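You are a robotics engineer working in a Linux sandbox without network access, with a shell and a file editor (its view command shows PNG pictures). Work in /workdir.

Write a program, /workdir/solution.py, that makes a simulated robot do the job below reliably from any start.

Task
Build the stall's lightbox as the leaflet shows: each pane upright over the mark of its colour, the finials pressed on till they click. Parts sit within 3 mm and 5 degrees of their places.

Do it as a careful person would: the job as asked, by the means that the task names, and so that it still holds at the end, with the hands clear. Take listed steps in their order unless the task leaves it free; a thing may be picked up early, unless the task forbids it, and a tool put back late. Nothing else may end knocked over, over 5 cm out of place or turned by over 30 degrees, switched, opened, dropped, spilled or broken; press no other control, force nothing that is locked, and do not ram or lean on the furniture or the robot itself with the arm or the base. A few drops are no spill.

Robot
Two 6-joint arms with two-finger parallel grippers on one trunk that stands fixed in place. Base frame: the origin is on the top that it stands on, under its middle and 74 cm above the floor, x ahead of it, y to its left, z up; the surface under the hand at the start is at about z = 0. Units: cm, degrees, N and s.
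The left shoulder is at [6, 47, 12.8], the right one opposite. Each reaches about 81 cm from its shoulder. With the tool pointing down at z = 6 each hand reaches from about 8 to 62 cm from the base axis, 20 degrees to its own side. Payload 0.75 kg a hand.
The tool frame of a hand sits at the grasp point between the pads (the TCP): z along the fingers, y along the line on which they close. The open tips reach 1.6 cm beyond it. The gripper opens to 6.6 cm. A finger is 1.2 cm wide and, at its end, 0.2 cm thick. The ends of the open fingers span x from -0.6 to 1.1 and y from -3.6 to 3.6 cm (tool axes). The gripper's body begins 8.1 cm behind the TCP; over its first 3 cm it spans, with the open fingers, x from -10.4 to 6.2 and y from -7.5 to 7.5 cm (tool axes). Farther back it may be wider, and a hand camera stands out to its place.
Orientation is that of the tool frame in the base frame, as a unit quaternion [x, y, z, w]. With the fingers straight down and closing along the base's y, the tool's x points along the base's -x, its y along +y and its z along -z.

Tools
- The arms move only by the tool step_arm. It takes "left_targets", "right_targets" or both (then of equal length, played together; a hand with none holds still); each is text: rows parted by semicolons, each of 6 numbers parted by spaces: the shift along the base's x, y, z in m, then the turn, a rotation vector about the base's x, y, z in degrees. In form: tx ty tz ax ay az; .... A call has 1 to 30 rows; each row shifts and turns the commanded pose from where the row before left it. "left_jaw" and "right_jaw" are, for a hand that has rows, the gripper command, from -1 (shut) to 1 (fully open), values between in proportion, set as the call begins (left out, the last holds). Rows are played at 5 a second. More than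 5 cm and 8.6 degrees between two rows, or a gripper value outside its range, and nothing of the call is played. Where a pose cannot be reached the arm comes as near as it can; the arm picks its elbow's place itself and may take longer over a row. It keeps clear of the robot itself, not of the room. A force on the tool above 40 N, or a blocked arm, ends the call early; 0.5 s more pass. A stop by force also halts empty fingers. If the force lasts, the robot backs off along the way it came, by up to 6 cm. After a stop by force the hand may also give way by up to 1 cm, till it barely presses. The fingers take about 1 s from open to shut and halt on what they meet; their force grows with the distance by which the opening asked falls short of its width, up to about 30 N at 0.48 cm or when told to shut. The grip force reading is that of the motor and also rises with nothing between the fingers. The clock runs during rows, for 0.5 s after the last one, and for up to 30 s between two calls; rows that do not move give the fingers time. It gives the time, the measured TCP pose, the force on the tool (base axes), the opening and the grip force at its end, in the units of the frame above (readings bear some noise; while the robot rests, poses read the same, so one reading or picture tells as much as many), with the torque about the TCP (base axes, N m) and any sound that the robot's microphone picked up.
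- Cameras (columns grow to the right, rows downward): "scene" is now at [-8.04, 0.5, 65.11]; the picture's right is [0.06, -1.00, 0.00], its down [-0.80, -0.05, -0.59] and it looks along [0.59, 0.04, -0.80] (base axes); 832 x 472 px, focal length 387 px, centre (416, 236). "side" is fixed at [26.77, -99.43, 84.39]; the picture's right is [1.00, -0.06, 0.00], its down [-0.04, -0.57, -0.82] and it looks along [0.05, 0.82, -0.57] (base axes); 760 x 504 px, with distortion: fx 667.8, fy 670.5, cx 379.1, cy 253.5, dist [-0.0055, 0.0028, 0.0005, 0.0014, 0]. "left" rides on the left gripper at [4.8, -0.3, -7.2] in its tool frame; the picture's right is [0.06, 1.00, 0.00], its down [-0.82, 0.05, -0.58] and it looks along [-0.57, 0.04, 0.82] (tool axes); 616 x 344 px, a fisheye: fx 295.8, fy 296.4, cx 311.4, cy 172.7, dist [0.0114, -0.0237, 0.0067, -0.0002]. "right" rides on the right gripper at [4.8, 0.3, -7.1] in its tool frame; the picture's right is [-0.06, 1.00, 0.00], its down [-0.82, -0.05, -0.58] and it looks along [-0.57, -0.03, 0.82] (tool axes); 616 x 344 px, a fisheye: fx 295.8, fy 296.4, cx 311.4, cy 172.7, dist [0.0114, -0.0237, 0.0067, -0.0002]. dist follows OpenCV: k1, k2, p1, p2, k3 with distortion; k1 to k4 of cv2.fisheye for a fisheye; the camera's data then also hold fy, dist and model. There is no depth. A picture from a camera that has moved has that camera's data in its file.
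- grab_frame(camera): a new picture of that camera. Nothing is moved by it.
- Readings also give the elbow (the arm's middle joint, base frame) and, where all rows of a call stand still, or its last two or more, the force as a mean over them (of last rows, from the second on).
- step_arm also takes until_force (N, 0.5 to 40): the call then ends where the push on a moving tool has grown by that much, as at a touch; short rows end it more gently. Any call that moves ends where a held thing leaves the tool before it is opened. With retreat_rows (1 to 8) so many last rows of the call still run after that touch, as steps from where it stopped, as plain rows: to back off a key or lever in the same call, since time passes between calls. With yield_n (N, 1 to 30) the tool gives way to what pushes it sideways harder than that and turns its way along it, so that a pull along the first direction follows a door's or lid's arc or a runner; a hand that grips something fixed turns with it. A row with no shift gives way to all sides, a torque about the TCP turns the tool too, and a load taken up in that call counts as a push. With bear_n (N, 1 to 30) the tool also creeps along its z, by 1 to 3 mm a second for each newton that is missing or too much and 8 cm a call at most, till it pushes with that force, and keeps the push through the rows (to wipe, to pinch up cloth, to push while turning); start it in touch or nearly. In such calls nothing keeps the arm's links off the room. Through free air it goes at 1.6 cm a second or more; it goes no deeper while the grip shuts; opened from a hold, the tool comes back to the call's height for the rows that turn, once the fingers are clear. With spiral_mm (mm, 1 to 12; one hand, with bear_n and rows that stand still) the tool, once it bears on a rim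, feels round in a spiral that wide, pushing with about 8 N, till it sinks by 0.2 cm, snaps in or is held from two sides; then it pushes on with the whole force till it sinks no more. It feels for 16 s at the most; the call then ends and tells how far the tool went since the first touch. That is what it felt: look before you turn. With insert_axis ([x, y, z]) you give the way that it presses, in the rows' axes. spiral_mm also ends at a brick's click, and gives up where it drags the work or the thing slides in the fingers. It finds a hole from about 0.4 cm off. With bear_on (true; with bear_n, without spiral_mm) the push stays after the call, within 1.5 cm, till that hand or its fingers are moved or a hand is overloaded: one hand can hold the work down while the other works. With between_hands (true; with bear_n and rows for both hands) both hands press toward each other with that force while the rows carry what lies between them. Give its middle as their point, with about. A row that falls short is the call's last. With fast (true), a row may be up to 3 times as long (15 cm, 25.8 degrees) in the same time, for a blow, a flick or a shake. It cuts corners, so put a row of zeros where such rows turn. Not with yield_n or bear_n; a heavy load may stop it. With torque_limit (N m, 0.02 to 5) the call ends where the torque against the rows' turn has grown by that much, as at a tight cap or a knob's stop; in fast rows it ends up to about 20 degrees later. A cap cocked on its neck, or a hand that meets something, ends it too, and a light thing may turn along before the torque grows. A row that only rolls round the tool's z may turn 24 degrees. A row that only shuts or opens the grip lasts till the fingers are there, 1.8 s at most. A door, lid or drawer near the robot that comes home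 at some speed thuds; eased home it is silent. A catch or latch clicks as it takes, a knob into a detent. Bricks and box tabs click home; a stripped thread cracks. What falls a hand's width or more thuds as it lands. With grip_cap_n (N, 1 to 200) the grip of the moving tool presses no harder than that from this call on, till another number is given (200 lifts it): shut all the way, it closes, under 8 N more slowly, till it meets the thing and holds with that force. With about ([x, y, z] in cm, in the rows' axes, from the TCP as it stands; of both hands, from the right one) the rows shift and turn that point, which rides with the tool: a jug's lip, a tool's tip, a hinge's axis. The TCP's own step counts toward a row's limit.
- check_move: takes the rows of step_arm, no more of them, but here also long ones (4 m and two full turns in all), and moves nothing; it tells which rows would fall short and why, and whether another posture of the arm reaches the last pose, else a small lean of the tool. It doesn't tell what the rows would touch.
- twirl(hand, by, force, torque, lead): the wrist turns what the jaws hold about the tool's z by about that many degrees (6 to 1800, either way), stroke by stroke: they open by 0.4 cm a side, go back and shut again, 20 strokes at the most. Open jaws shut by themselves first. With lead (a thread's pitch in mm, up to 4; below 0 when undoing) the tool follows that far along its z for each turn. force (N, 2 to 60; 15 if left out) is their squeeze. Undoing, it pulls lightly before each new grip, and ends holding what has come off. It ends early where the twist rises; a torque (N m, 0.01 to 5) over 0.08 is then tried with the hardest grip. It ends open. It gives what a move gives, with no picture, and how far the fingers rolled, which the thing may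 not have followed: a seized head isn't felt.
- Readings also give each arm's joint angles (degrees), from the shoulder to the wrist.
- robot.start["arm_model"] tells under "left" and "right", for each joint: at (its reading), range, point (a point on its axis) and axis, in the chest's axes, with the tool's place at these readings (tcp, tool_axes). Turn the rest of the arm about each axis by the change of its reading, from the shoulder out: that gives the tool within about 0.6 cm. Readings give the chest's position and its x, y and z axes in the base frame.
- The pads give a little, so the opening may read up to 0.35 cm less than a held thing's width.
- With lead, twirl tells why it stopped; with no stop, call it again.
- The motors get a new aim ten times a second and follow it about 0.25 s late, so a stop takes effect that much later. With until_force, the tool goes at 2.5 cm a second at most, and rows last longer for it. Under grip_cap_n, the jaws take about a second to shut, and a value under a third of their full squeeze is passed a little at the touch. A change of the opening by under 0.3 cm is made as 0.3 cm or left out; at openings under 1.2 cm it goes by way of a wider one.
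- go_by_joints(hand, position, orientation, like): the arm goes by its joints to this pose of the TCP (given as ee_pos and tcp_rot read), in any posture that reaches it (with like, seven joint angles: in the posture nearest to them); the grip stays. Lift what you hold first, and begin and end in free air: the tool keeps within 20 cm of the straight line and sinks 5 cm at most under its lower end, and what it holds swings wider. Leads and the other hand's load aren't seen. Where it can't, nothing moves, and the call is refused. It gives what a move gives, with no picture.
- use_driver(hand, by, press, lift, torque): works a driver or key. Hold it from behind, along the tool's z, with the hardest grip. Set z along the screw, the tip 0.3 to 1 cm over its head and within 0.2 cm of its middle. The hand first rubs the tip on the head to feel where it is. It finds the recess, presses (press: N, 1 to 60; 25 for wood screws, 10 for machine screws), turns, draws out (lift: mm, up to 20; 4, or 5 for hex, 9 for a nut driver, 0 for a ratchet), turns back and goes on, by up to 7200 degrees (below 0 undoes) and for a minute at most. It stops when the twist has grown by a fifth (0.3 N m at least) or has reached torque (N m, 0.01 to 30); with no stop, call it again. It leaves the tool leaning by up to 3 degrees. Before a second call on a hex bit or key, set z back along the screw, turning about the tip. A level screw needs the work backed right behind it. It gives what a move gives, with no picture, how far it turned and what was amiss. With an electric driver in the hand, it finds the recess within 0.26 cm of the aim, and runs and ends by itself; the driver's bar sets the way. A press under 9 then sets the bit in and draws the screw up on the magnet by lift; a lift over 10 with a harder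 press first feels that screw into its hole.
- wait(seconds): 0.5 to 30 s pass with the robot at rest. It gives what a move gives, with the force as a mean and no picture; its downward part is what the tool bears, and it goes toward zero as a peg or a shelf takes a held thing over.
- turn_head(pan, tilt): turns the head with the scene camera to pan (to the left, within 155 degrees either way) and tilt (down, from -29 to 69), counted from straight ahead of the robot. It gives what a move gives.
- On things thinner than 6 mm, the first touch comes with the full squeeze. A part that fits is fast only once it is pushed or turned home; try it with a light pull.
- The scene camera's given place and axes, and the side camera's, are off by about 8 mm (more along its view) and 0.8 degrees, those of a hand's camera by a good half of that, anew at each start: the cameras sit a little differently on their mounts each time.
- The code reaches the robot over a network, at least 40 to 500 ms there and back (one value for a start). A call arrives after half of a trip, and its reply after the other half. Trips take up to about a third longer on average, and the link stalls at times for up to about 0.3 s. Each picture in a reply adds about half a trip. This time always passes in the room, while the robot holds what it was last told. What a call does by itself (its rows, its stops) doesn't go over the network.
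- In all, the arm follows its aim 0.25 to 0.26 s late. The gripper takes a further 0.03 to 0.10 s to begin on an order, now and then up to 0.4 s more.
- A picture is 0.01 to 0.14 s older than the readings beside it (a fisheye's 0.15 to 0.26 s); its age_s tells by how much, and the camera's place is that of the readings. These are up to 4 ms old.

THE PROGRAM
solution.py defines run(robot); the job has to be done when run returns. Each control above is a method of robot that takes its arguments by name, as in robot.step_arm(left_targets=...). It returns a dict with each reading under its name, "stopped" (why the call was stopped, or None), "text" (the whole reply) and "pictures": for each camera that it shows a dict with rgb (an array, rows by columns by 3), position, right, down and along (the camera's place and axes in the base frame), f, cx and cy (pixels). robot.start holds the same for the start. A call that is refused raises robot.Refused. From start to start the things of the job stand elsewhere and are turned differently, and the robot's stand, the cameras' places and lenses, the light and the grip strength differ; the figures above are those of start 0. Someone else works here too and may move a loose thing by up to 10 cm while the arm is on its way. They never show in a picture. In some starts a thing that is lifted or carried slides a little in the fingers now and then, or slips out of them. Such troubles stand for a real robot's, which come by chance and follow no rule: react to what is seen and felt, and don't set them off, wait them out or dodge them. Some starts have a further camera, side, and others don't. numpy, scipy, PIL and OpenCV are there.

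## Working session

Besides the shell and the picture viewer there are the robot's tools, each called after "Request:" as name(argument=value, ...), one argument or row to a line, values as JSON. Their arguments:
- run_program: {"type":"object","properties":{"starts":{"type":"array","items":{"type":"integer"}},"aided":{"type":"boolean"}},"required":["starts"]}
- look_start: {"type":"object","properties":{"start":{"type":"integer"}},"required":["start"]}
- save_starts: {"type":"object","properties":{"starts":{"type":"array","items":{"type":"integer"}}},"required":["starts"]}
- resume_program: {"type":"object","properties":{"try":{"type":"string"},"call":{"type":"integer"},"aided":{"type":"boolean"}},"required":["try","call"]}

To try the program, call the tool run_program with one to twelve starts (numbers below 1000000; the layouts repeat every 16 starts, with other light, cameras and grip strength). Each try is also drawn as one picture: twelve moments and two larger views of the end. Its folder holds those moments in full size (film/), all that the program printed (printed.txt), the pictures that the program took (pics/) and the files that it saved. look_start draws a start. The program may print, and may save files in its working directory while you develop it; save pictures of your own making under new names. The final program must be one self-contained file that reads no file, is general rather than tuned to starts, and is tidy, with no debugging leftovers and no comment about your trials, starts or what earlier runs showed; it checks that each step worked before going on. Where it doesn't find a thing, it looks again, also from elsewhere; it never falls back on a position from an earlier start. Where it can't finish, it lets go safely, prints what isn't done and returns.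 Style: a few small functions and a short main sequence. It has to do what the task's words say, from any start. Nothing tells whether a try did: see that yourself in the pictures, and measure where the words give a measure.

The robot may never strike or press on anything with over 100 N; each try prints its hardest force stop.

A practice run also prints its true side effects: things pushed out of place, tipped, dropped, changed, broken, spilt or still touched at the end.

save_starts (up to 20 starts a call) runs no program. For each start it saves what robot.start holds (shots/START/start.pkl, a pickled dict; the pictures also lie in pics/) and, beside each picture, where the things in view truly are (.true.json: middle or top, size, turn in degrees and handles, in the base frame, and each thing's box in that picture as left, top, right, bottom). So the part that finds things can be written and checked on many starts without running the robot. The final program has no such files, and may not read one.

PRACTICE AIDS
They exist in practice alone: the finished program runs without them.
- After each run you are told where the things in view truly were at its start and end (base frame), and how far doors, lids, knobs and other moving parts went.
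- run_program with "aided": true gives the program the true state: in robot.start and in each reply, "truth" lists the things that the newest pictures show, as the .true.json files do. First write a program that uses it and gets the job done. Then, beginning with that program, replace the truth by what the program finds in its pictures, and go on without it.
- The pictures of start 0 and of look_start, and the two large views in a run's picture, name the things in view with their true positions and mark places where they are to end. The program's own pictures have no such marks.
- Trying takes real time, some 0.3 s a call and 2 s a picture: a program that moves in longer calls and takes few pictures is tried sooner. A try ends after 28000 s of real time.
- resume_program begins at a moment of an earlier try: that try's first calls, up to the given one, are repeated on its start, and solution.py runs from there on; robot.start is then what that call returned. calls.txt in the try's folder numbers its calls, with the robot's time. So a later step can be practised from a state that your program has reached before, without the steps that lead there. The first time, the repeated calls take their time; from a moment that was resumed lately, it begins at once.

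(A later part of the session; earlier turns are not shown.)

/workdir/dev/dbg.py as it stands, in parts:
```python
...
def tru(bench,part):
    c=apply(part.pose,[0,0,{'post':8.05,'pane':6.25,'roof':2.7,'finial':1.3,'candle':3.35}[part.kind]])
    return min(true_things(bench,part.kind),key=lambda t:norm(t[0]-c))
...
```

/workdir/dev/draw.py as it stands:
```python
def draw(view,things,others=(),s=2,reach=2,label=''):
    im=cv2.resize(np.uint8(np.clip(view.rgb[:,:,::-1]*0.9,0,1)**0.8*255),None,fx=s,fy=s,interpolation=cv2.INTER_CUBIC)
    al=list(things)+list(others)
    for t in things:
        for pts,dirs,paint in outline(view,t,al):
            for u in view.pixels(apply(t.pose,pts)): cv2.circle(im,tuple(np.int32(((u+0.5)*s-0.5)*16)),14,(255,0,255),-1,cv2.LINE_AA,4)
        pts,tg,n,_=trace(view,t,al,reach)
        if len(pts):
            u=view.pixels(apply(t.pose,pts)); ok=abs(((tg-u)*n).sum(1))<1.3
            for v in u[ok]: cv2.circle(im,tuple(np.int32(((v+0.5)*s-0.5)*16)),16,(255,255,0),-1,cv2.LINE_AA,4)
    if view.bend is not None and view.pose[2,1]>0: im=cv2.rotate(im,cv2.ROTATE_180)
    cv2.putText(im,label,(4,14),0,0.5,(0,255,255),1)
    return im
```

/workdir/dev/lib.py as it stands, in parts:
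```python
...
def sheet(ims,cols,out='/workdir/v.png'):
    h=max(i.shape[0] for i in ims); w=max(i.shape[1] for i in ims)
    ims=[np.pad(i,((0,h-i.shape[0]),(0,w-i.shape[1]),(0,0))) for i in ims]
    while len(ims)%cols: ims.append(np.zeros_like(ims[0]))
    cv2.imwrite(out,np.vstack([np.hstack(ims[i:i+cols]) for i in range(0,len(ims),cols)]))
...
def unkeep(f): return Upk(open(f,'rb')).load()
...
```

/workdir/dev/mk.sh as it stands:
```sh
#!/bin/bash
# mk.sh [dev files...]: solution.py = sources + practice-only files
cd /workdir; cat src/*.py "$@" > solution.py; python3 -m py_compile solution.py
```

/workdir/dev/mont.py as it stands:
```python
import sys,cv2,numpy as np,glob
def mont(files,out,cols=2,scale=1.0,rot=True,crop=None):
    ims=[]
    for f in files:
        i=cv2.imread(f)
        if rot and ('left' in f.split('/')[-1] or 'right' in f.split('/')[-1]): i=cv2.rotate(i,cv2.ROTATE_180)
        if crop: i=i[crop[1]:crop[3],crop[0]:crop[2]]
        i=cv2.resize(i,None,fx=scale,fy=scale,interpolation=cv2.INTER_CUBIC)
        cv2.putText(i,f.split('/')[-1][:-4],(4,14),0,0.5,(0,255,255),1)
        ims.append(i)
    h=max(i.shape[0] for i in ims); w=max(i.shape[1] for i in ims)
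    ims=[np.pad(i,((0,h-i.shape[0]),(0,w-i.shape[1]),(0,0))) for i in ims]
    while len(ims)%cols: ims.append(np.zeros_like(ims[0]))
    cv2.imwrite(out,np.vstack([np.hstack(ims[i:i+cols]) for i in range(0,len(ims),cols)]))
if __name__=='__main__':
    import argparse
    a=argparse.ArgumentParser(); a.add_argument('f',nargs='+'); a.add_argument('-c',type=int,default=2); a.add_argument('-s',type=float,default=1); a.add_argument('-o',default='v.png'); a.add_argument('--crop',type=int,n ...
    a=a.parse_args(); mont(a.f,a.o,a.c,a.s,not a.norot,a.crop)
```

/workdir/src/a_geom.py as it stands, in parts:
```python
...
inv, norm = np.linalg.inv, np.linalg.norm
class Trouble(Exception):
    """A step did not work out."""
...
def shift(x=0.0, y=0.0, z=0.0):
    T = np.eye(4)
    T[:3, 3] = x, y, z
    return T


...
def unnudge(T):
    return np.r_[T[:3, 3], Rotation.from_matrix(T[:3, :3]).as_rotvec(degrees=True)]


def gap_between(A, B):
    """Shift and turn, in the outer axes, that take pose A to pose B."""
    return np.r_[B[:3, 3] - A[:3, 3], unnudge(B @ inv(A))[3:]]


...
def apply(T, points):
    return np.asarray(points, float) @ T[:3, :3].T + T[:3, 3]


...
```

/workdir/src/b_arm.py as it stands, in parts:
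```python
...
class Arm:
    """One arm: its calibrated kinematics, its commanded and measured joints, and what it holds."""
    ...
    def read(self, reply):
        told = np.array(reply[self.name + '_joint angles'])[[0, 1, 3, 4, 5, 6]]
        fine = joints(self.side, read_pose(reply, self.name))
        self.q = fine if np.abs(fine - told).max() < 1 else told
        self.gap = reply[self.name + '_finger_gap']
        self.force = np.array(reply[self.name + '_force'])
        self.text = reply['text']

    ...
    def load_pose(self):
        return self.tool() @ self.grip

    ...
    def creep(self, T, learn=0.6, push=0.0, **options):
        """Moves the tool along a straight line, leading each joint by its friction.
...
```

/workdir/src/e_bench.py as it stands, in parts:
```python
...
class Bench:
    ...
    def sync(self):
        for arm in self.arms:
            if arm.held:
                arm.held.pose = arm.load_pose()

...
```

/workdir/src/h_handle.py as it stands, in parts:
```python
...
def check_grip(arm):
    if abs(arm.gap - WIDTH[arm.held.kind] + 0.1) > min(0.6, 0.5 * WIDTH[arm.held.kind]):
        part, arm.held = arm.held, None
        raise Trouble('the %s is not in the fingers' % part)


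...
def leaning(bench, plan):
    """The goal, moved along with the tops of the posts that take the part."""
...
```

Request:
resume_program(
  try="012_start0",
  call=21,
  aided=true,
)

```text
start 0: the program crashed; ended at 452 s after 221 calls; force stops 0; side effects: sl pane orange is still touched; picture: runs/013_start0/film.png
truly, at the start (base frame, cm): green lightbox pane middle [46.5, -30.5, 7.1], turned -90.0 degrees; orange lightbox pane middle [35.0, -30.5, 7.1], turned -90.0 degrees; yellow lightbox pane middle [35.0, -17.0, 7.1], turned -90.0 degrees; pink lightbox pane middle [46.5, -17.0, 7.1], turned -90.0 degrees; grooved post middle [45.3, 35.0, 9.0], turned -180.0 degrees; grooved post middle [45.3, 29.0, 9.0], turned 90.0 degrees; grooved post middle [45.3, 23.0, 9.0], turned -180.0 degrees; grooved post middle [45.3, 17.0, 9.0], turned 90.0 degrees; battery candle middle [24.9, -13.4, 4.2], turned -102.0 degrees; lightbox roof middle [32.4, 33.0, 3.5], turned 78.0 degrees; brass finial middle [30.4, -8.9, 1.6], turned 132.0 degrees; brass finial middle [22.4, 9.6, 1.6], turned 58.0 degrees; brass finial middle [28.8, -21.8, 1.6], turned 16.0 degrees; brass finial middle [30.0, -27.1, 1.6], turned -136.0 degrees; lightbox plinth middle [36.8, 2.0, 2.8], turned -90.0 degrees; lightbox board middle [36.8, 2.0, 1.5], turned -90.0 degrees
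truly, at the end (base frame, cm): green lightbox pane middle [46.5, -30.5, 7.1], turned -90.0 degrees; orange lightbox pane middle [36.5, -3.6, 10.7], turned -180.0 degrees; yellow lightbox pane middle [35.0, -17.0, 7.1], turned -90.0 degrees; pink lightbox pane middle [46.5, -17.0, 7.1], turned -90.0 degrees; grooved post middle [31.3, 7.5, 10.3], turned -90.0 degrees; grooved post middle [30.6, -3.7, 10.3], turned 0.0 degrees; grooved post middle [43.0, -3.5, 10.3], turned 90.0 degrees; grooved post middle [42.3, 7.5, 10.3], turned 178.0 degrees; battery candle middle [36.8, 2.1, 7.2], turned -31.0 degrees; lightbox roof middle [32.4, 33.0, 3.5], turned 78.0 degrees; brass finial middle [30.4, -8.9, 1.6], turned 132.0 degrees; brass finial middle [22.4, 9.6, 1.6], turned 58.0 degrees; brass finial middle [28.8, -21.8, 1.6], turned 16.0 degrees; brass finial middle [30.0, -27.1, 1.6], turned -136.0 degrees; lightbox plinth middle [36.8, 2.0, 2.8], turned -90.0 degrees; lightbox board middle [36.8, 2.0, 1.5], turned -90.0 degrees
d [-0.01  0.01 -0.02 -0.12  0.05 -0.86]
 [27] #183 measure_load post true [-5.7  5.6 12.4] yaw -89 tilt 1 | est-true [ 0.06 -0.12  0.04] yaw -90.0 tilt 0.5 fit 0.79/157 moved [-0.01 -0.04 -0.03 -0.19 -0.36  0.53]
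 [28] #187 measure_load post true [-5.5  5.5 11.1] yaw -90 tilt 0 | est-true [ 0.06 -0.03  0.06] yaw -90.2 tilt 0.4 fit 0.79/146 moved [ 0.01  0.06 -0.    0.12  0.26  0.07]
 [29] #193 fit_part post true [-5.5  5.5 10.3] yaw -90 tilt 0 | est-true [ 0.04 -0.    0.01] yaw -90.9 tilt 0.4 fit 0.77/157 moved [-0.06  0.03 -0.04 -0.11  0.36 -0.91]
post seen True [-0.06  0.03 -0.04 -0.11  0.36 -0.91]
JOB 5 pane orange right cost 2.2 z 11.3 tilt +30 az -0 early 0 t=360
 [30] #196 pick orange pane true [ -1.8 -32.5   7.1] yaw -90 tilt 2 | est-true [0.32 0.21 0.01] yaw -0.1 tilt 0.2 fit 1.00/87 moved [-0.06  0.01  0.01  0.02 -0.2  -0.07]
 [31] #207 measure_load orange pane true [-0.3 -5.7 23.8] yaw 179 tilt 2 | est-true [0.25 0.14 0.04] yaw -90.9 tilt 1.4 fit 0.68/150 moved [ 0.18  0.37 -0.06  2.49 -0.2  -0.14]
 [32] #210 measure_load orange pane true [-0.3 -5.6 23.1] yaw -178 tilt 3 | est-true [0.21 0.21 0.02] yaw -87.8 tilt 0.4 fit 0.80/160 moved [-0.06  0.05  0.01 -0.18 -0.08  0.42]
 [33] #217 measure_load orange pane true [-0.2 -5.9 22.7] yaw 180 tilt 1 | est-true [0.15 0.22 0.11] yaw -90.0 tilt 1.6 fit 0.68/155 moved [-0.03  0.02  0.04  0.52  0.02 -0.52]
 [34] #225 measure_load orange pane true [-0.2 -5.7 22.8] yaw -179 tilt 2 | est-true [ 0.18  0.2  -0.02] yaw -88.5 tilt 0.5 fit 0.76/154 moved [-0.03 -0.03 -0.02 -0.31 -0.02  0.36]
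 [35] #230 measure_load orange pane true [-0.1 -6.  22.8] yaw -180 tilt 2 | est-true [ 0.08  0.05 -0.01] yaw -89.8 tilt 1.2 fit 0.69/137 moved [-0.08 -0.41 -0.04 -2.12  0.37 -0.35]
 [36] #238 measure_load orange pane true [-0.1 -5.6 22. ] yaw -180 tilt 1 | est-true [ 0.13 -0.04 -0.01] yaw -89.7 tilt 0.5 fit 0.69/134 moved [-0.02 -0.07  0.02 -0.15  0.29 -0.04]
Traceback (most recent call last):
  File "solution.py", line 1214, in run
    fit_part(bench,p)
    ~~~~~~~~^^^^^^^^^
  File "solution.py", line 1086, in fit_part
    slide_home(bench, plan)
    ~~~~~~~~~~^^^^^^^^^^^^^
  File "solution.py", line 1055, in slide_home
    raise Trouble('the %s is stuck' % plan.part)
<run_path>.Trouble: the orange pane is stuck
```

```bash
cd /workdir; cut -c1-230 runs/013_start0/printed.txt | head -60; ls runs/013_start0
```

```text
JOB 0 candle None right cost 1.2 z 3.2 tilt +10 az 90 early 0 t=0
 [1] #24 pick candle true [-11.9 -15.4   4.2] yaw -102 tilt 0 | est-true [ 0.16  0.09 -0.19] yaw -101.1 tilt 1.7 fit 0.88/72 moved [-0.14  0.11 -0.19  0.32  1.71  0.86]
 [2] #35 measure_load candle true [-0.2 -0.6  9.2] yaw -31 tilt 1 | est-true [ 0.01 -0.01  0.03] yaw -29.7 tilt 1.2 fit 0.70/122 moved [-0.04 -0.01  0.09  1.39 -0.82  0.46]
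 [3] #38 measure_load candle true [0.1 0.  8.4] yaw -32 tilt 0 | est-true [ 0.05 -0.03  0.09] yaw -29.7 tilt 0.1 fit 0.64/112 moved [0.02 0.02 0.   0.06 0.24 0.43]
 [4] #45 measure_load candle true [-0.1 -0.1  7.5] yaw -32 tilt 1 | est-true [ 0.05 -0.04 -0.06] yaw -31.4 tilt 0.8 fit 0.61/105 moved [-0.04 -0.04 -0.12  0.48  0.09 -1.08]
 [5] #51 fit_part candle true [0.  0.1 7.2] yaw -31 tilt 0 | est-true [ 0.02 -0.02 -0.11] yaw -30.4 tilt 0.2 fit 0.83/114 moved [ 0.01  0.09 -0.16  0.09  0.18 -0.42]
candle seen True [ 0.01  0.09 -0.16  0.09  0.18 -0.42]
JOB 1 post None left cost 2.9 z 11.5 tilt -40 az -90 early 0 t=107
 [6] #54 pick post true [ 8.5 21.   9. ] yaw -180 tilt 0 | est-true [ 0.2  -0.01 -0.04] yaw -179.6 tilt 0.3 fit 0.89/79 moved [ 0.36  0.01 -0.04  0.11  0.28  0.39]
 [7] #64 measure_load post true [ 5.3 -5.1 12.9] yaw 90 tilt 2 | est-true [0.05 0.14 0.01] yaw 91.5 tilt 2.0 fit 0.78/175 moved [-0.08  0.27 -0.07  0.2  -0.12  1.77]
 [8] #67 measure_load post true [ 5.3 -5.6 12.1] yaw 88 tilt 1 | est-true [0.02 0.04 0.05] yaw 90.2 tilt 0.2 fit 0.77/179 moved [-0.18 -0.12 -0.02 -0.14  0.05  0.52]
 [9] #74 measure_load post true [ 5.5 -5.4 11.3] yaw 88 tilt 0 | est-true [0.   0.03 0.07] yaw 90.1 tilt 0.3 fit 0.75/168 moved [ 0.06  0.02  0.01 -0.15  0.23  0.04]
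 [10] #80 fit_part post true [ 5.5 -5.5 10.3] yaw 88 tilt 0 | est-true [-0.    0.08 -0.02] yaw 89.0 tilt 0.2 fit 0.87/188 moved [ 0.03  0.01 -0.07 -0.17  0.07 -1.  ]
post seen True [ 0.03  0.01 -0.07 -0.17  0.07 -1.  ]
JOB 2 post None left cost 2.0 z 9.3 tilt -0 az 90 early 0 t=166
 [11] #82 pick post true [ 8.5 15.   9. ] yaw 90 tilt 0 | est-true [ 0.24 -0.08 -0.03] yaw 89.9 tilt 0.9 fit 0.62/59 moved [ 0.17 -0.08 -0.03  0.01 -0.9  -0.14]
 [12] #91 measure_load post true [ 5.6  5.7 13.8] yaw 180 tilt 1 | est-true [-0.06 -0.01  0.04] yaw 179.6 tilt 1.5 fit 0.73/126 moved [-0.1  -0.15 -0.03 -0.77 -0.48 -0.29]
 [13] #94 measure_load post true [ 5.5  5.4 12. ] yaw -180 tilt 0 | est-true [-0.04 -0.06 -0.01] yaw -178.4 tilt 0.5 fit 0.65/110 moved [-0.01 -0.02 -0.08 -0.22  0.19  1.44]
 [14] #101 measure_load post true [ 5.3  5.5 11.8] yaw 179 tilt 1 | est-true [-0.   -0.06  0.03] yaw -180.0 tilt 0.9 fit 0.66/113 moved [-0.15 -0.01  0.05  0.23  0.86  0.03]
 [15] #106 measure_load post true [ 5.4  5.6 11.5] yaw 179 tilt 0 | est-true [ 0.01 -0.07 -0.07] yaw -179.4 tilt 0.8 fit 0.68/113 moved [-0.04 -0.03  0.   -0.29  0.2   0.65]
 [16] #112 fit_part post true [ 5.5  5.5 10.3] yaw 178 tilt 0 | est-true [-0.05 -0.01 -0.18] yaw 178.6 tilt 0.5 fit 0.84/156 moved [-0.07  0.01 -0.23 -0.16  0.44 -1.36]
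post seen True [-0.07  0.01 -0.23 -0.16  0.44 -1.36]
JOB 3 post None left cost 2.1 z 7.4 tilt -30 az 0 early 0 t=219
 [17] #114 pick post true [ 8.5 27.   9. ] yaw 90 tilt 0 | est-true [ 0.13  0.35 -0.07] yaw 89.5 tilt 2.9 fit 0.80/129 moved [-0.09  0.36 -0.06  2.89  0.19 -0.52]
 [18] #128 measure_load post true [-6.2 -5.1 13.2] yaw -1 tilt 3 | est-true [-0.04  0.04  0.02] yaw 0.8 tilt 1.2 fit 0.72/121 moved [-0.73  0.22  0.08  0.59  0.7   0.9 ]
 [19] #131 measure_load post true [-5.3 -5.5 12.3] yaw -2 tilt 2 | est-true [0.07 0.04 0.1 ] yaw -0.0 tilt 1.2 fit 0.75/124 moved [-0.12 -0.01 -0.05 -0.01  1.21  0.3 ]
 [20] #137 measure_load post true [-5.2 -5.5 11.8] yaw -4 tilt 4 | est-true [0.01 0.03 0.03] yaw -0.3 tilt 1.8 fit 0.74/116 moved [-0.29  0.03  0.11  0.42  2.5  -0.01]
 [21] #145 measure_load post true [-5.4 -5.4 11.8] yaw -3 tilt 3 | est-true [0.05 0.03 0.06] yaw -0.6 tilt 2.8 fit 0.76/122 moved [-0.31  0.    0.02 -0.15  2.93 -0.67]
 [22] #153 measure_load post true [-5.4 -5.5 11.7] yaw -3 tilt 1 | est-true [ 0.05  0.09 -0.01] yaw -0.4 tilt 0.4 fit 0.77/122 moved [-0.03  0.02  0.03 -0.2   0.47 -0.37]
 [23] #161 measure_load post true [-5.4 -5.5 11.1] yaw -3 tilt 0 | est-true [ 0.06  0.07 -0.  ] yaw 0.1 tilt 0.3 fit 0.74/115 moved [ 0.01  0.   -0.09  0.19  0.19  0.23]
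 [24] #167 fit_part post true [-5.5 -5.5 10.3] yaw -3 tilt 0 | est-true [ 0.12  0.06 -0.04] yaw -1.9 tilt 0.1 fit 0.87/221 moved [ 0.07  0.03 -0.09  0.09  0.01 -1.86]
post seen True [ 0.07  0.03 -0.09  0.09  0.01 -1.86]
JOB 4 post None left cost 1.7 z 9.3 tilt -0 az 180 early 0 t=307
 [25] #170 pick post true [ 8.5 33.   9. ] yaw -180 tilt 0 | est-true [ 0.19 -0.06  0.02] yaw 179.3 tilt 0.7 fit 0.56/52 moved [ 0.08 -0.01  0.02  0.34 -0.64 -0.71]
 [26] #180 measure_load post true [-5.5  5.9 13.5] yaw -89 tilt 2 | est-true [ 0.15 -0.08  0.05] yaw -90.3 tilt 2.5 fit 0.76/148 moved [-0.01  0.01 -0.02 -0.12  0.05 -0.86]
 [27] #183 measure_load post true [-5.7  5.6 12.4] yaw -89 tilt 1 | est-true [ 0.06 -0.12  0.04] yaw -90.0 tilt 0.5 fit 0.79/157 moved [-0.01 -0.04 -0.03 -0.19 -0.36  0.53]
 [28] #187 measure_load post true [-5.5  5.5 11.1] yaw -90 tilt 0 | est-true [ 0.06 -0.03  0.06] yaw -90.2 tilt 0.4 fit 0.79/146 moved [ 0.01  0.06 -0.    0.12  0.26  0.07]
 [29] #193 fit_part post true [-5.5  5.5 10.3] yaw -90 tilt 0 | est-true [ 0.04 -0.    0.01] yaw -90.9 tilt 0.4 fit 0.77/157 moved [-0.06  0.03 -0.04 -0.11  0.36 -0.91]
post seen True [-0.06  0.03 -0.04 -0.11  0.36 -0.91]
JOB 5 pane orange right cost 2.2 z 11.3 tilt +30 az -0 early 0 t=360
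 [30] #196 pick orange pane true [ -1.8 -32.5   7.1] yaw -90 tilt 2 | est-true [0.32 0.21 0.01] yaw -0.1 tilt 0.2 fit 1.00/87 moved [-0.06  0.01  0.01  0.02 -0.2  -0.07]
 [31] #207 measure_load orange pane true [-0.3 -5.7 23.8] yaw 179 tilt 2 | est-true [0.25 0.14 0.04] yaw -90.9 tilt 1.4 fit 0.68/150 moved [ 0.18  0.37 -0.06  2.49 -0.2  -0.14]
 [32] #210 measure_load orange pane true [-0.3 -5.6 23.1] yaw -178 tilt 3 | est-true [0.21 0.21 0.02] yaw -87.8 tilt 0.4 fit 0.80/160 moved [-0.06  0.05  0.01 -0.18 -0.08  0.42]
 [33] #217 measure_load orange pane true [-0.2 -5.9 22.7] yaw 180 tilt 1 | est-true [0.15 0.22 0.11] yaw -90.0 tilt 1.6 fit 0.68/155 moved [-0.03  0.02  0.04  0.52  0.02 -0.52]
 [34] #225 measure_load orange pane true [-0.2 -5.7 22.8] yaw -179 tilt 2 | est-true [ 0.18  0.2  -0.02] yaw -88.5 tilt 0.5 fit 0.76/154 moved [-0.03 -0.03 -0.02 -0.31 -0.02  0.36]
 [35] #230 measure_load orange pane true [-0.1 -6.  22.8] yaw -180 tilt 2 | est-true [ 0.08  0.05 -0.01] yaw -89.8 tilt 1.2 fit 0.69/137 moved [-0.08 -0.41 -0.04 -2.12  0.37 -0.35]
 [36] #238 measure_load orange pane true [-0.1 -5.6 22. ] yaw -180 tilt 1 | est-true [ 0.13 -0.04 -0.01] yaw -89.7 tilt 0.5 fit 0.69/134 moved [-0.02 -0.07  0.02 -0.15  0.29 -0.04]
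Traceback (most recent call last):
  File "solution.py", line 1214, in run
    fit_part(bench,p)
    ~~~~~~~~^^^^^^^^^
  File "solution.py", line 1086, in fit_part
    slide_home(bench, plan)
    ~~~~~~~~~~^^^^^^^^^^^^^
  File "solution.py", line 1055, in slide_home
    raise Trouble('the %s is stuck' % plan.part)
calls.txt
film
film.png
k002_job0_c21.pkl
k003_job1_c51.pkl
k004_job2_c80.pkl
k005_job3_c112.pkl
k006_job4_c167.pkl
k007_job5_c193.pkl
pics
printed.txt
s001_candle.jpg
s002_candle.jpg
s003_candle.jpg
s004_candle.jpg
s005_candle.jpg
s006_post.jpg
s007_post.jpg
s008_post.jpg
s009_post.jpg
s010_post.jpg
s011_post.jpg
s012_post.jpg
s013_post.jpg
s014_post.jpg
s015_post.jpg
s016_post.jpg
s017_post.jpg
s018_post.jpg
s019_post.jpg
s020_post.jpg
s021_post.jpg
s022_post.jpg
s023_post.jpg
s024_post.jpg
s025_post.jpg
s026_post.jpg
s027_post.jpg
s028_post.jpg
s029_post.jpg
s030_pane.jpg
s031_pane.jpg
s032_pane.jpg
s033_pane.jpg
s034_pane.jpg
s035_pane.jpg
s036_pane.jpg
solution.py
v001_candle.pkl
v002_candle.pkl
v003_candle.pkl
v004_candle.pkl
v005_candle.pkl
v006_post.pkl
v007_post.pkl
v008_post.pkl
v009_post.pkl
v010_post.pkl
v011_post.pkl
v012_post.pkl
v013_post.pkl
v014_post.pkl
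v015_post.pkl
v016_post.pkl
v017_post.pkl
v018_post.pkl
v019_post.pkl
v020_post.pkl
v021_post.pkl
v022_post.pkl
v023_post.pkl
v024_post.pkl
v025_post.pkl
v026_post.pkl
v027_post.pkl
v028_post.pkl
v029_post.pkl
v030_pane.pkl
v031_pane.pkl
v032_pane.pkl
v033_pane.pkl
v034_pane.pkl
v035_pane.pkl
v036_pane.pkl
```

View /workdir/runs/013_start0/film.png

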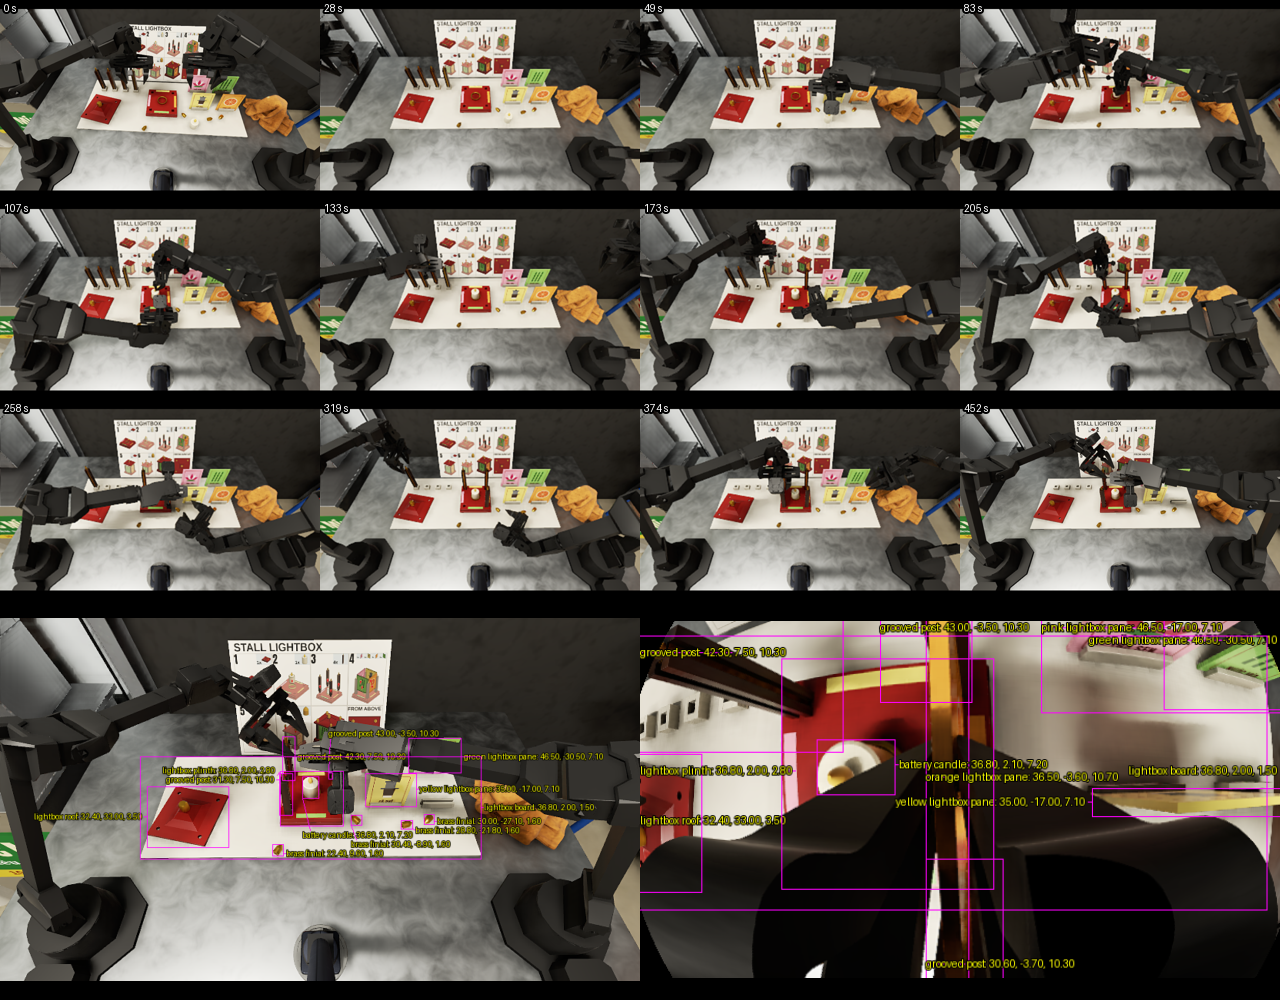

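```bash
cd /workdir; python3 dev/mont.py runs/013_start0/s03{3,5,6}_pane.jpg -c 1
```

```text
(no output)
```

View /workdir/v.png

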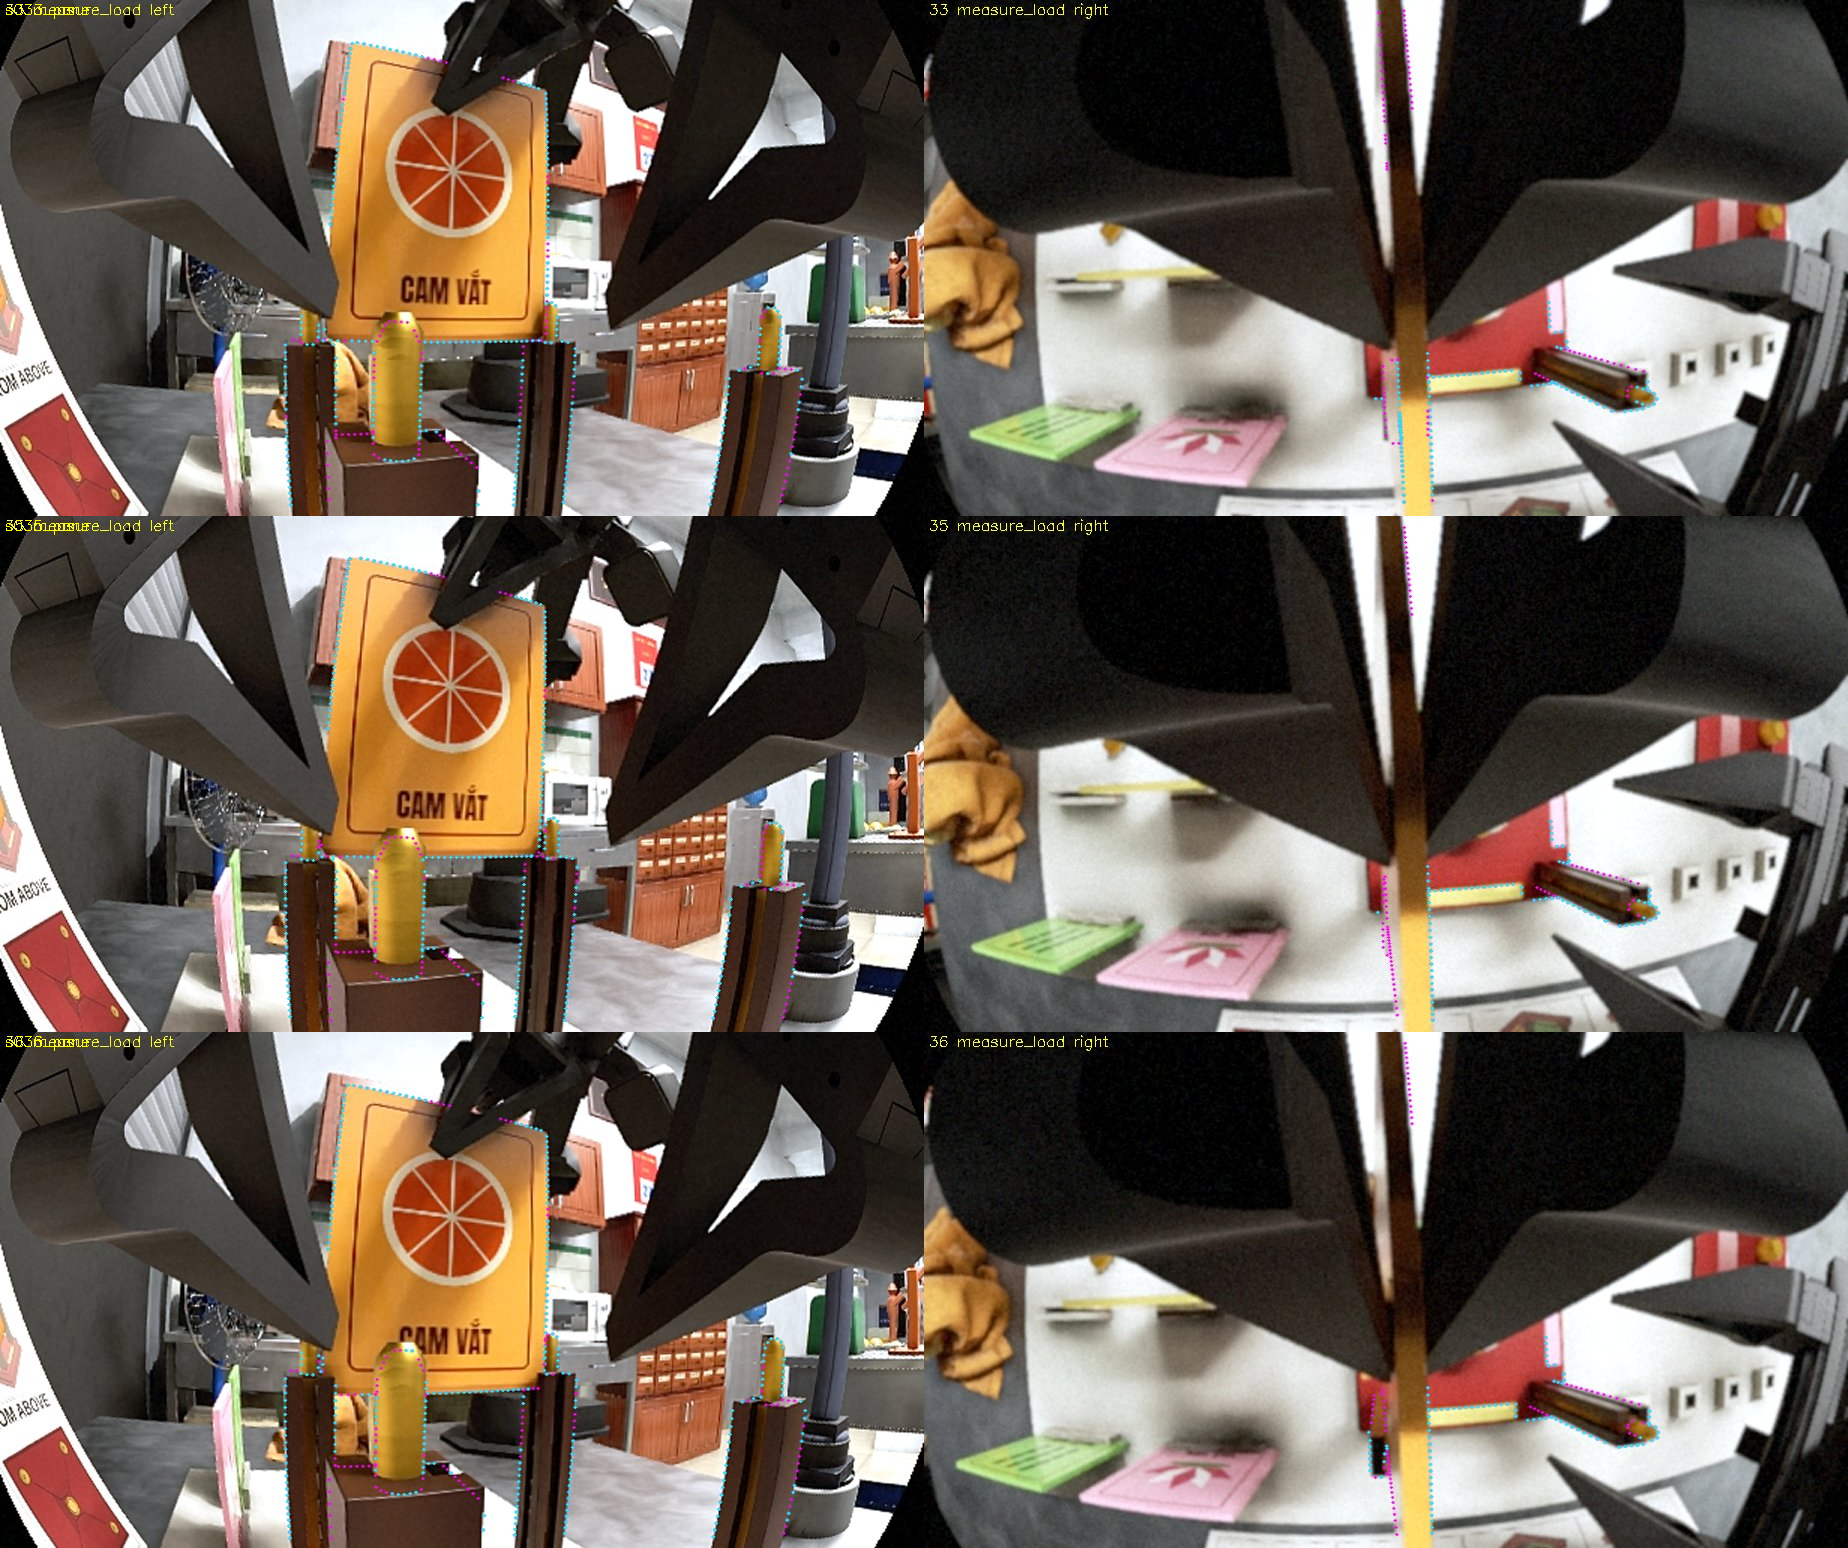

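```bash
cd /workdir; cat > dev/t21.py <<'E'
exec(open('/workdir/dev/lib.py').read())
ims=[]
for n in range(31,37):
    b,tr,C,(vs,things,before)=unkeep('runs/013_start0/v%03d_pane.pkl'%n)
    print(n,[(list(np.round(np.array(t['centre'])-[C[0],C[1],0],2)),t['yaw'],t['tilt']) for t in tr if ('post' in t['name'] and t['centre'][1]<0) or 'orange' in t['name']])
    print('   est',[apply(p.pose,[0,0,14.2]) for p in things if isinstance(p,Part) and p.kind=='post' and p.pose[1,3]<0], apply(things[1].pose,[[0,5,0],[0,-5,0]]).ravel(), [unnudge(inv(v.pose)@v.fitted) for v in vs][0], vs[0].eye)
    if n>=33:
        v=vs[0]; im=np.uint8(np.clip(np.float32(v.rgb)[:,:,::-1]*0.9,0,1)**0.6*255); im=cv2.rotate(im,cv2.ROTATE_180)[190:280,170:400]
        ims.append(cv2.resize(im,None,fx=4,fy=4,interpolation=cv2.INTER_CUBIC))
sheet(ims,2)
E
python3 dev/t21.py; tail -22 runs/013_start0/calls.txt | cut -c1-200
```

```text
31 [([np.float64(-0.3), np.float64(-5.7), np.float64(23.8)], 179.0, 2), ([np.float64(-5.5), np.float64(-5.4), np.float64(10.3)], -3.0, 1), ([np.float64(5.5), np.float64(-5.5), np.float64(10.3)], 88.0, 0)]
   est [array([ 5.64, -5.32, 16.44]), array([-5.52, -5.6 , 16.41])] [ 4.81 -5.6  17.48 -5.19 -5.44 17.71] [-0.11 -0.03 -0.15  0.03  0.3  -0.6 ] [ 7.41 11.36 18.55]
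32 [([np.float64(-0.3), np.float64(-5.6), np.float64(23.1)], -178.0, 3), ([np.float64(-5.5), np.float64(-5.4), np.float64(10.3)], -3.0, 1), ([np.float64(5.5), np.float64(-5.5), np.float64(10.3)], 88.0, 0)]
   est [array([ 5.59, -5.49, 16.44]), array([-5.58, -5.56, 16.41])] [ 4.9  -5.24 16.86 -5.09 -5.63 16.88] [-0.13  0.04 -0.19  0.17  0.15 -0.55] [ 7.41 11.32 18.56]
33 [([np.float64(-0.2), np.float64(-5.9), np.float64(22.7)], 180.0, 1), ([np.float64(-5.5), np.float64(-5.5), np.float64(10.3)], -3.0, 0), ([np.float64(5.5), np.float64(-5.5), np.float64(10.3)], 88.0, 0)]
   est [array([ 5.61, -5.42, 16.45]), array([-5.45, -5.62, 16.4 ])] [ 5.   -5.51 16.6  -5.   -5.51 16.53] [-0.13  0.03 -0.18  0.19  0.07 -0.4 ] [ 7.45 11.21 18.61]
34 [([np.float64(-0.2), np.float64(-5.7), np.float64(22.8)], -179.0, 2), ([np.float64(-5.5), np.float64(-5.5), np.float64(10.3)], -3.0, 0), ([np.float64(5.5), np.float64(-5.5), np.float64(10.3)], 88.0, 0)]
   est [array([ 5.64, -5.51, 16.46]), array([-5.53, -5.59, 16.41])] [ 5.03 -5.34 16.57 -4.96 -5.59 16.49] [-0.14  0.06 -0.18  0.35  0.06 -0.41] [ 7.46 11.13 18.61]
35 [([np.float64(-0.1), np.float64(-6.0), np.float64(22.8)], -180.0, 2), ([np.float64(-5.5), np.float64(-5.5), np.float64(10.3)], -3.0, 0), ([np.float64(5.5), np.float64(-5.5), np.float64(10.3)], 88.0, 0)]
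   est [array([ 5.53, -5.56, 16.46]), array([-5.55, -5.63, 16.41])] [ 5.02 -6.06 16.56 -4.98 -6.09 16.51] [-0.13  0.02 -0.16  0.22 -0.05 -0.45] [ 7.43 11.09 18.6 ]
36 [([np.float64(-0.1), np.float64(-5.6), np.float64(22.0)], -180.0, 1), ([np.float64(-5.5), np.float64(-5.6), np.float64(10.3)], -3.0, 1), ([np.float64(5.5), np.float64(-5.6), np.float64(10.3)], 88.0, 1)]
   est [array([ 5.53, -5.64, 16.46]), array([-5.52, -5.69, 16.41])] [ 4.99 -5.66 15.71 -5.01 -5.7  15.78] [-0.12 -0.02 -0.16  0.14  0.01 -0.45] [ 7.43 11.05 18.57]
221 423.8 s step_arm
222 425.1 s step_arm
223 426.7 s step_arm
224 427.1 s grab_frame
225 427.6 s grab_frame
226 429.5 s step_arm
227 430.9 s step_arm
228 432.4 s step_arm
229 432.8 s grab_frame
230 433.4 s grab_frame
231 435.3 s step_arm
232 436.8 s step_arm
233 438.1 s step_arm
234 439.4 s step_arm
235 440.8 s step_arm
236 442.3 s step_arm
237 442.7 s grab_frame
238 443.3 s grab_frame
239 445.6 s step_arm
240 447.7 s step_arm
241 449.6 s step_arm
242 451.8 s step_arm
```

View /workdir/v.png

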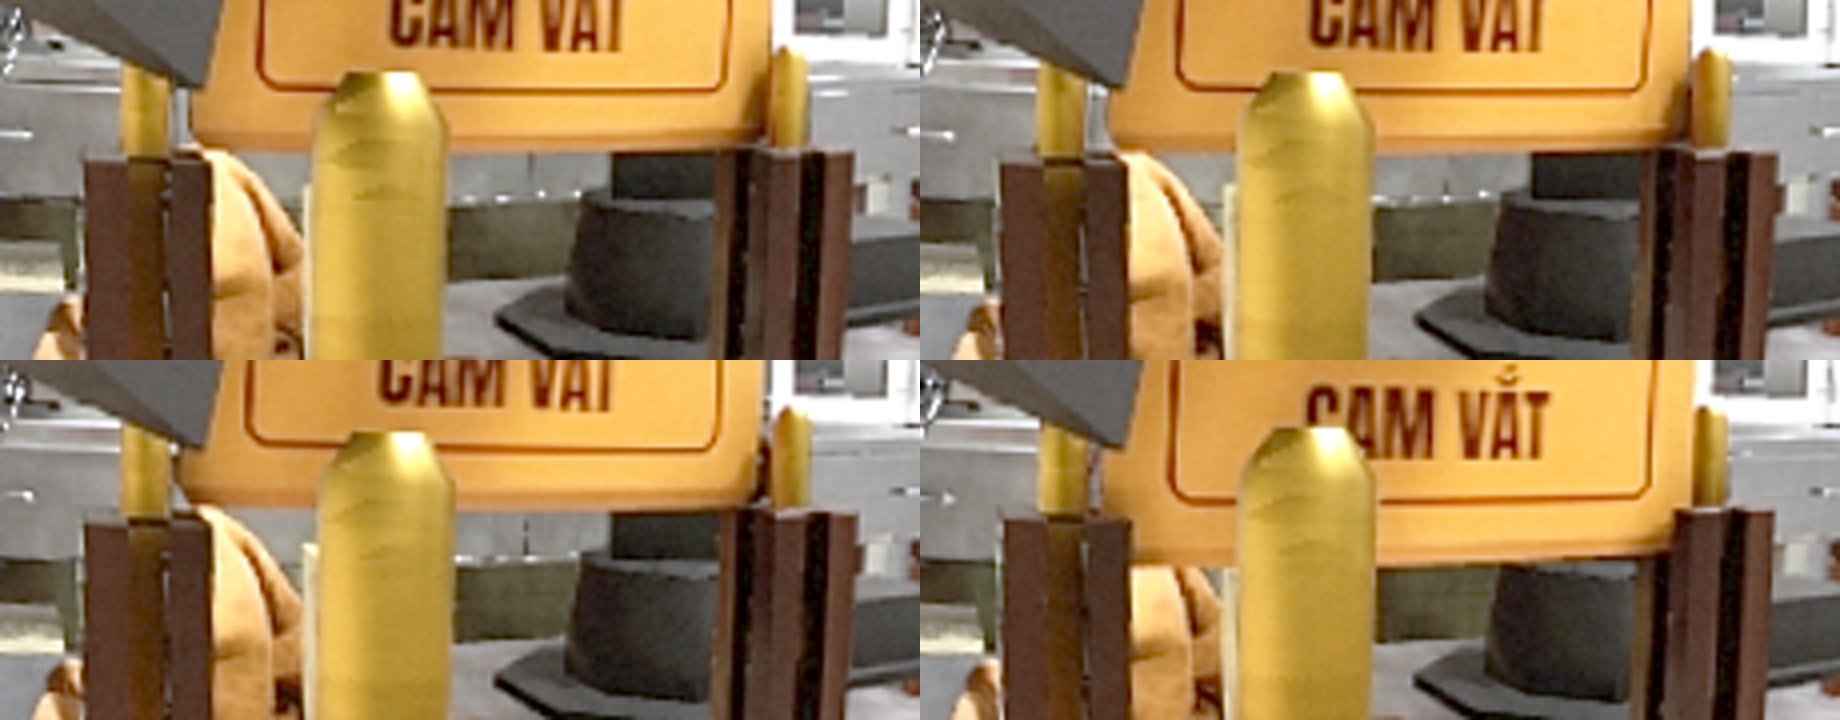

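```bash
cd /workdir; cat > dev/e8.py <<'E'
RESUME='/workdir/runs/013_start0/k007_job5_c193.pkl'
def state(bench,plan):
    arm=plan.arm; t=tru(bench,plan.part); T=arm.load_pose()
    posts=[tru(bench,bench.posts[k]) for k in plan.place.corners]
    print('   #%d z %.2f off %s true %s yaw %d tilt %d | posts %s | F %s gap %.2f'%(bench.robot.n,T[2,3],gap_between(plan.goal,T)[[0,1,3,4,5]],t[0],t[1],t[2],' '.join('%s %d'%(p[0],p[1]) for p in posts),arm.force,arm.gap))
_creep=Arm.creep
def slide_home(bench, plan):
    arm = plan.arm
    state(bench,plan)
    for height in np.arange(plan.place.entry - 1.7, plan.early + 0.5, -1.0):
        arm.creep(shift(z=height) @ plan.goal @ inv(arm.grip), learn=0.3); bench.sync(); state(bench,plan)
    arm.creep(shift(z=plan.early or -0.3) @ (plan.goal if plan.place.entry > 5 else leaning(bench, plan)) @ inv(arm.grip), learn=0)
    state(bench,plan)
    check_grip(arm)
    if arm.load_pose()[2, 3] > plan.goal[2, 3] + plan.early + 0.6:
        raise Trouble('the %s is stuck' % plan.part)
E
dev/mk.sh dev/draw.py dev/dbg.py dev/e7.py dev/e8.py
```

```text
(no output)
```

Request:
resume_program(
  try="013_start0",
  call=193,
  aided=true,
)

```text
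start 0: the program crashed; ended at 1054 s after 463 calls; force stops 0; side effects: sl roof is still touched; picture: runs/014_start0/film.png
truly, at the start (base frame, cm): green lightbox pane middle [46.5, -30.5, 7.1], turned -90.0 degrees; orange lightbox pane middle [35.0, -30.5, 7.1], turned -90.0 degrees; yellow lightbox pane middle [35.0, -17.0, 7.1], turned -90.0 degrees; pink lightbox pane middle [46.5, -17.0, 7.1], turned -90.0 degrees; grooved post middle [45.3, 35.0, 9.0], turned -180.0 degrees; grooved post middle [45.3, 29.0, 9.0], turned 90.0 degrees; grooved post middle [45.3, 23.0, 9.0], turned -180.0 degrees; grooved post middle [45.3, 17.0, 9.0], turned 90.0 degrees; battery candle middle [24.9, -13.4, 4.2], turned -102.0 degrees; lightbox roof middle [32.4, 33.0, 3.5], turned 78.0 degrees; brass finial middle [30.4, -8.9, 1.6], turned 132.0 degrees; brass finial middle [22.4, 9.6, 1.6], turned 58.0 degrees; brass finial middle [28.8, -21.8, 1.6], turned 16.0 degrees; brass finial middle [30.0, -27.1, 1.6], turned -136.0 degrees; lightbox plinth middle [36.8, 2.0, 2.8], turned -90.0 degrees; lightbox board middle [36.8, 2.0, 1.5], turned -90.0 degrees
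truly, at the end (base frame, cm): green lightbox pane middle [30.8, 2.0, 10.0], turned -89.0 degrees; orange lightbox pane middle [36.8, -3.9, 10.0], turned 179.0 degrees; yellow lightbox pane middle [42.5, 2.2, 10.9], turned -93.0 degrees; pink lightbox pane middle [36.5, 7.5, 11.3], turned 179.0 degrees; grooved post middle [30.8, 7.5, 10.3], turned -90.0 degrees; grooved post middle [30.9, -3.8, 10.3], turned 0.0 degrees; grooved post middle [42.3, -4.0, 10.3], turned 90.0 degrees; grooved post middle [42.8, 8.1, 10.3], turned -180.0 degrees; battery candle middle [36.8, 2.1, 7.2], turned -31.0 degrees; lightbox roof middle [37.4, 2.5, 21.5], turned 177.0 degrees; brass finial middle [30.4, -9.0, 1.6], turned 132.0 degrees; brass finial middle [22.4, 9.6, 1.6], turned 58.0 degrees; brass finial middle [28.8, -21.8, 1.6], turned 16.0 degrees; brass finial middle [30.0, -27.1, 1.6], turned -136.0 degrees; lightbox plinth middle [36.8, 2.0, 2.8], turned -90.0 degrees; lightbox board middle [36.8, 2.0, 1.5], turned -90.0 degrees
.07 -0.02 -0.22 -0.23  0.01]
 [80] #577 measure_load roof true [ 0.7  0.4 21.1] yaw 179 tilt 0 | est-true [-0.13 -0.24 -0.27] yaw 179.0 tilt 0.5 fit 0.72/194 moved [ 0.    0.04 -0.05  0.05 -0.04  0.13]
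 [81] #585 measure_load roof true [ 0.5  0.4 21.1] yaw 178 tilt 0 | est-true [-0.15 -0.3  -0.26] yaw 178.6 tilt 0.8 fit 0.71/192 moved [ 0.04 -0.04  0.01 -0.21 -0.11 -0.  ]
 [82] #593 measure_load roof true [ 0.7  0.4 21.1] yaw 178 tilt 0 | est-true [-0.09 -0.29 -0.23] yaw 178.3 tilt 0.9 fit 0.72/193 moved [-0.03  0.02  0.03 -0.13 -0.01 -0.07]
 [83] #601 measure_load roof true [ 0.6  0.6 21.1] yaw 178 tilt 0 | est-true [-0.08 -0.35 -0.27] yaw 178.7 tilt 0.9 fit 0.74/200 moved [ 0.05 -0.05 -0.03 -0.26  0.    0.28]
 [84] #609 measure_load roof true [ 0.5  0.3 21.1] yaw 178 tilt 0 | est-true [-0.11 -0.29 -0.17] yaw 178.2 tilt 0.6 fit 0.71/191 moved [ 0.04  0.01  0.09 -0.11 -0.03  0.04]
 [85] #615 measure_load roof true [ 0.7  0.4 21.1] yaw 178 tilt 0 | est-true [-0.07 -0.25 -0.22] yaw 178.1 tilt 0.7 fit 0.73/199 moved [-0.06  0.01 -0.03  0.12  0.09  0.11]
 [86] #623 measure_load roof true [ 0.5  0.4 21.1] yaw 178 tilt 0 | est-true [-0.08 -0.29 -0.24] yaw 178.1 tilt 1.0 fit 0.73/195 moved [ 0.04 -0.04 -0.01 -0.38 -0.07 -0.06]
 [87] #631 measure_load roof true [ 0.6  0.1 21.1] yaw 178 tilt 0 | est-true [-0.03 -0.26 -0.22] yaw 178.0 tilt 0.8 fit 0.72/193 moved [ 0.04 -0.01  0.01 -0.08  0.   -0.01]
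 [88] #639 measure_load roof true [ 0.7  0.5 21.1] yaw 178 tilt 0 | est-true [-0.1  -0.29 -0.22] yaw 178.1 tilt 0.7 fit 0.71/193 moved [-0.04 -0.01 -0.07  0.13 -0.19  0.16]
 [89] #647 measure_load roof true [ 0.5  0.4 21.1] yaw 178 tilt 0 | est-true [-0.13 -0.29 -0.19] yaw 178.0 tilt 1.0 fit 0.72/200 moved [ 0.08  0.01  0.07 -0.34 -0.25  0.14]
 [90] #655 measure_load roof true [ 0.7  0.4 21.1] yaw 178 tilt 0 | est-true [-0.12 -0.25 -0.23] yaw 177.8 tilt 1.0 fit 0.74/197 moved [-0.07 -0.   -0.02  0.02 -0.   -0.1 ]
Traceback (most recent call last):
  File "solution.py", line 1214, in run
    fit_part(bench,p)
    ~~~~~~~~^^^^^^^^^
  File "solution.py", line 1085, in fit_part
    enter(bench, plan)
    ~~~~~^^^^^^^^^^^^^
  File "solution.py", line 1044, in enter
    raise Trouble('the %s does not go in' % plan.part)
<run_path>.Trouble: the roof does not go in
```

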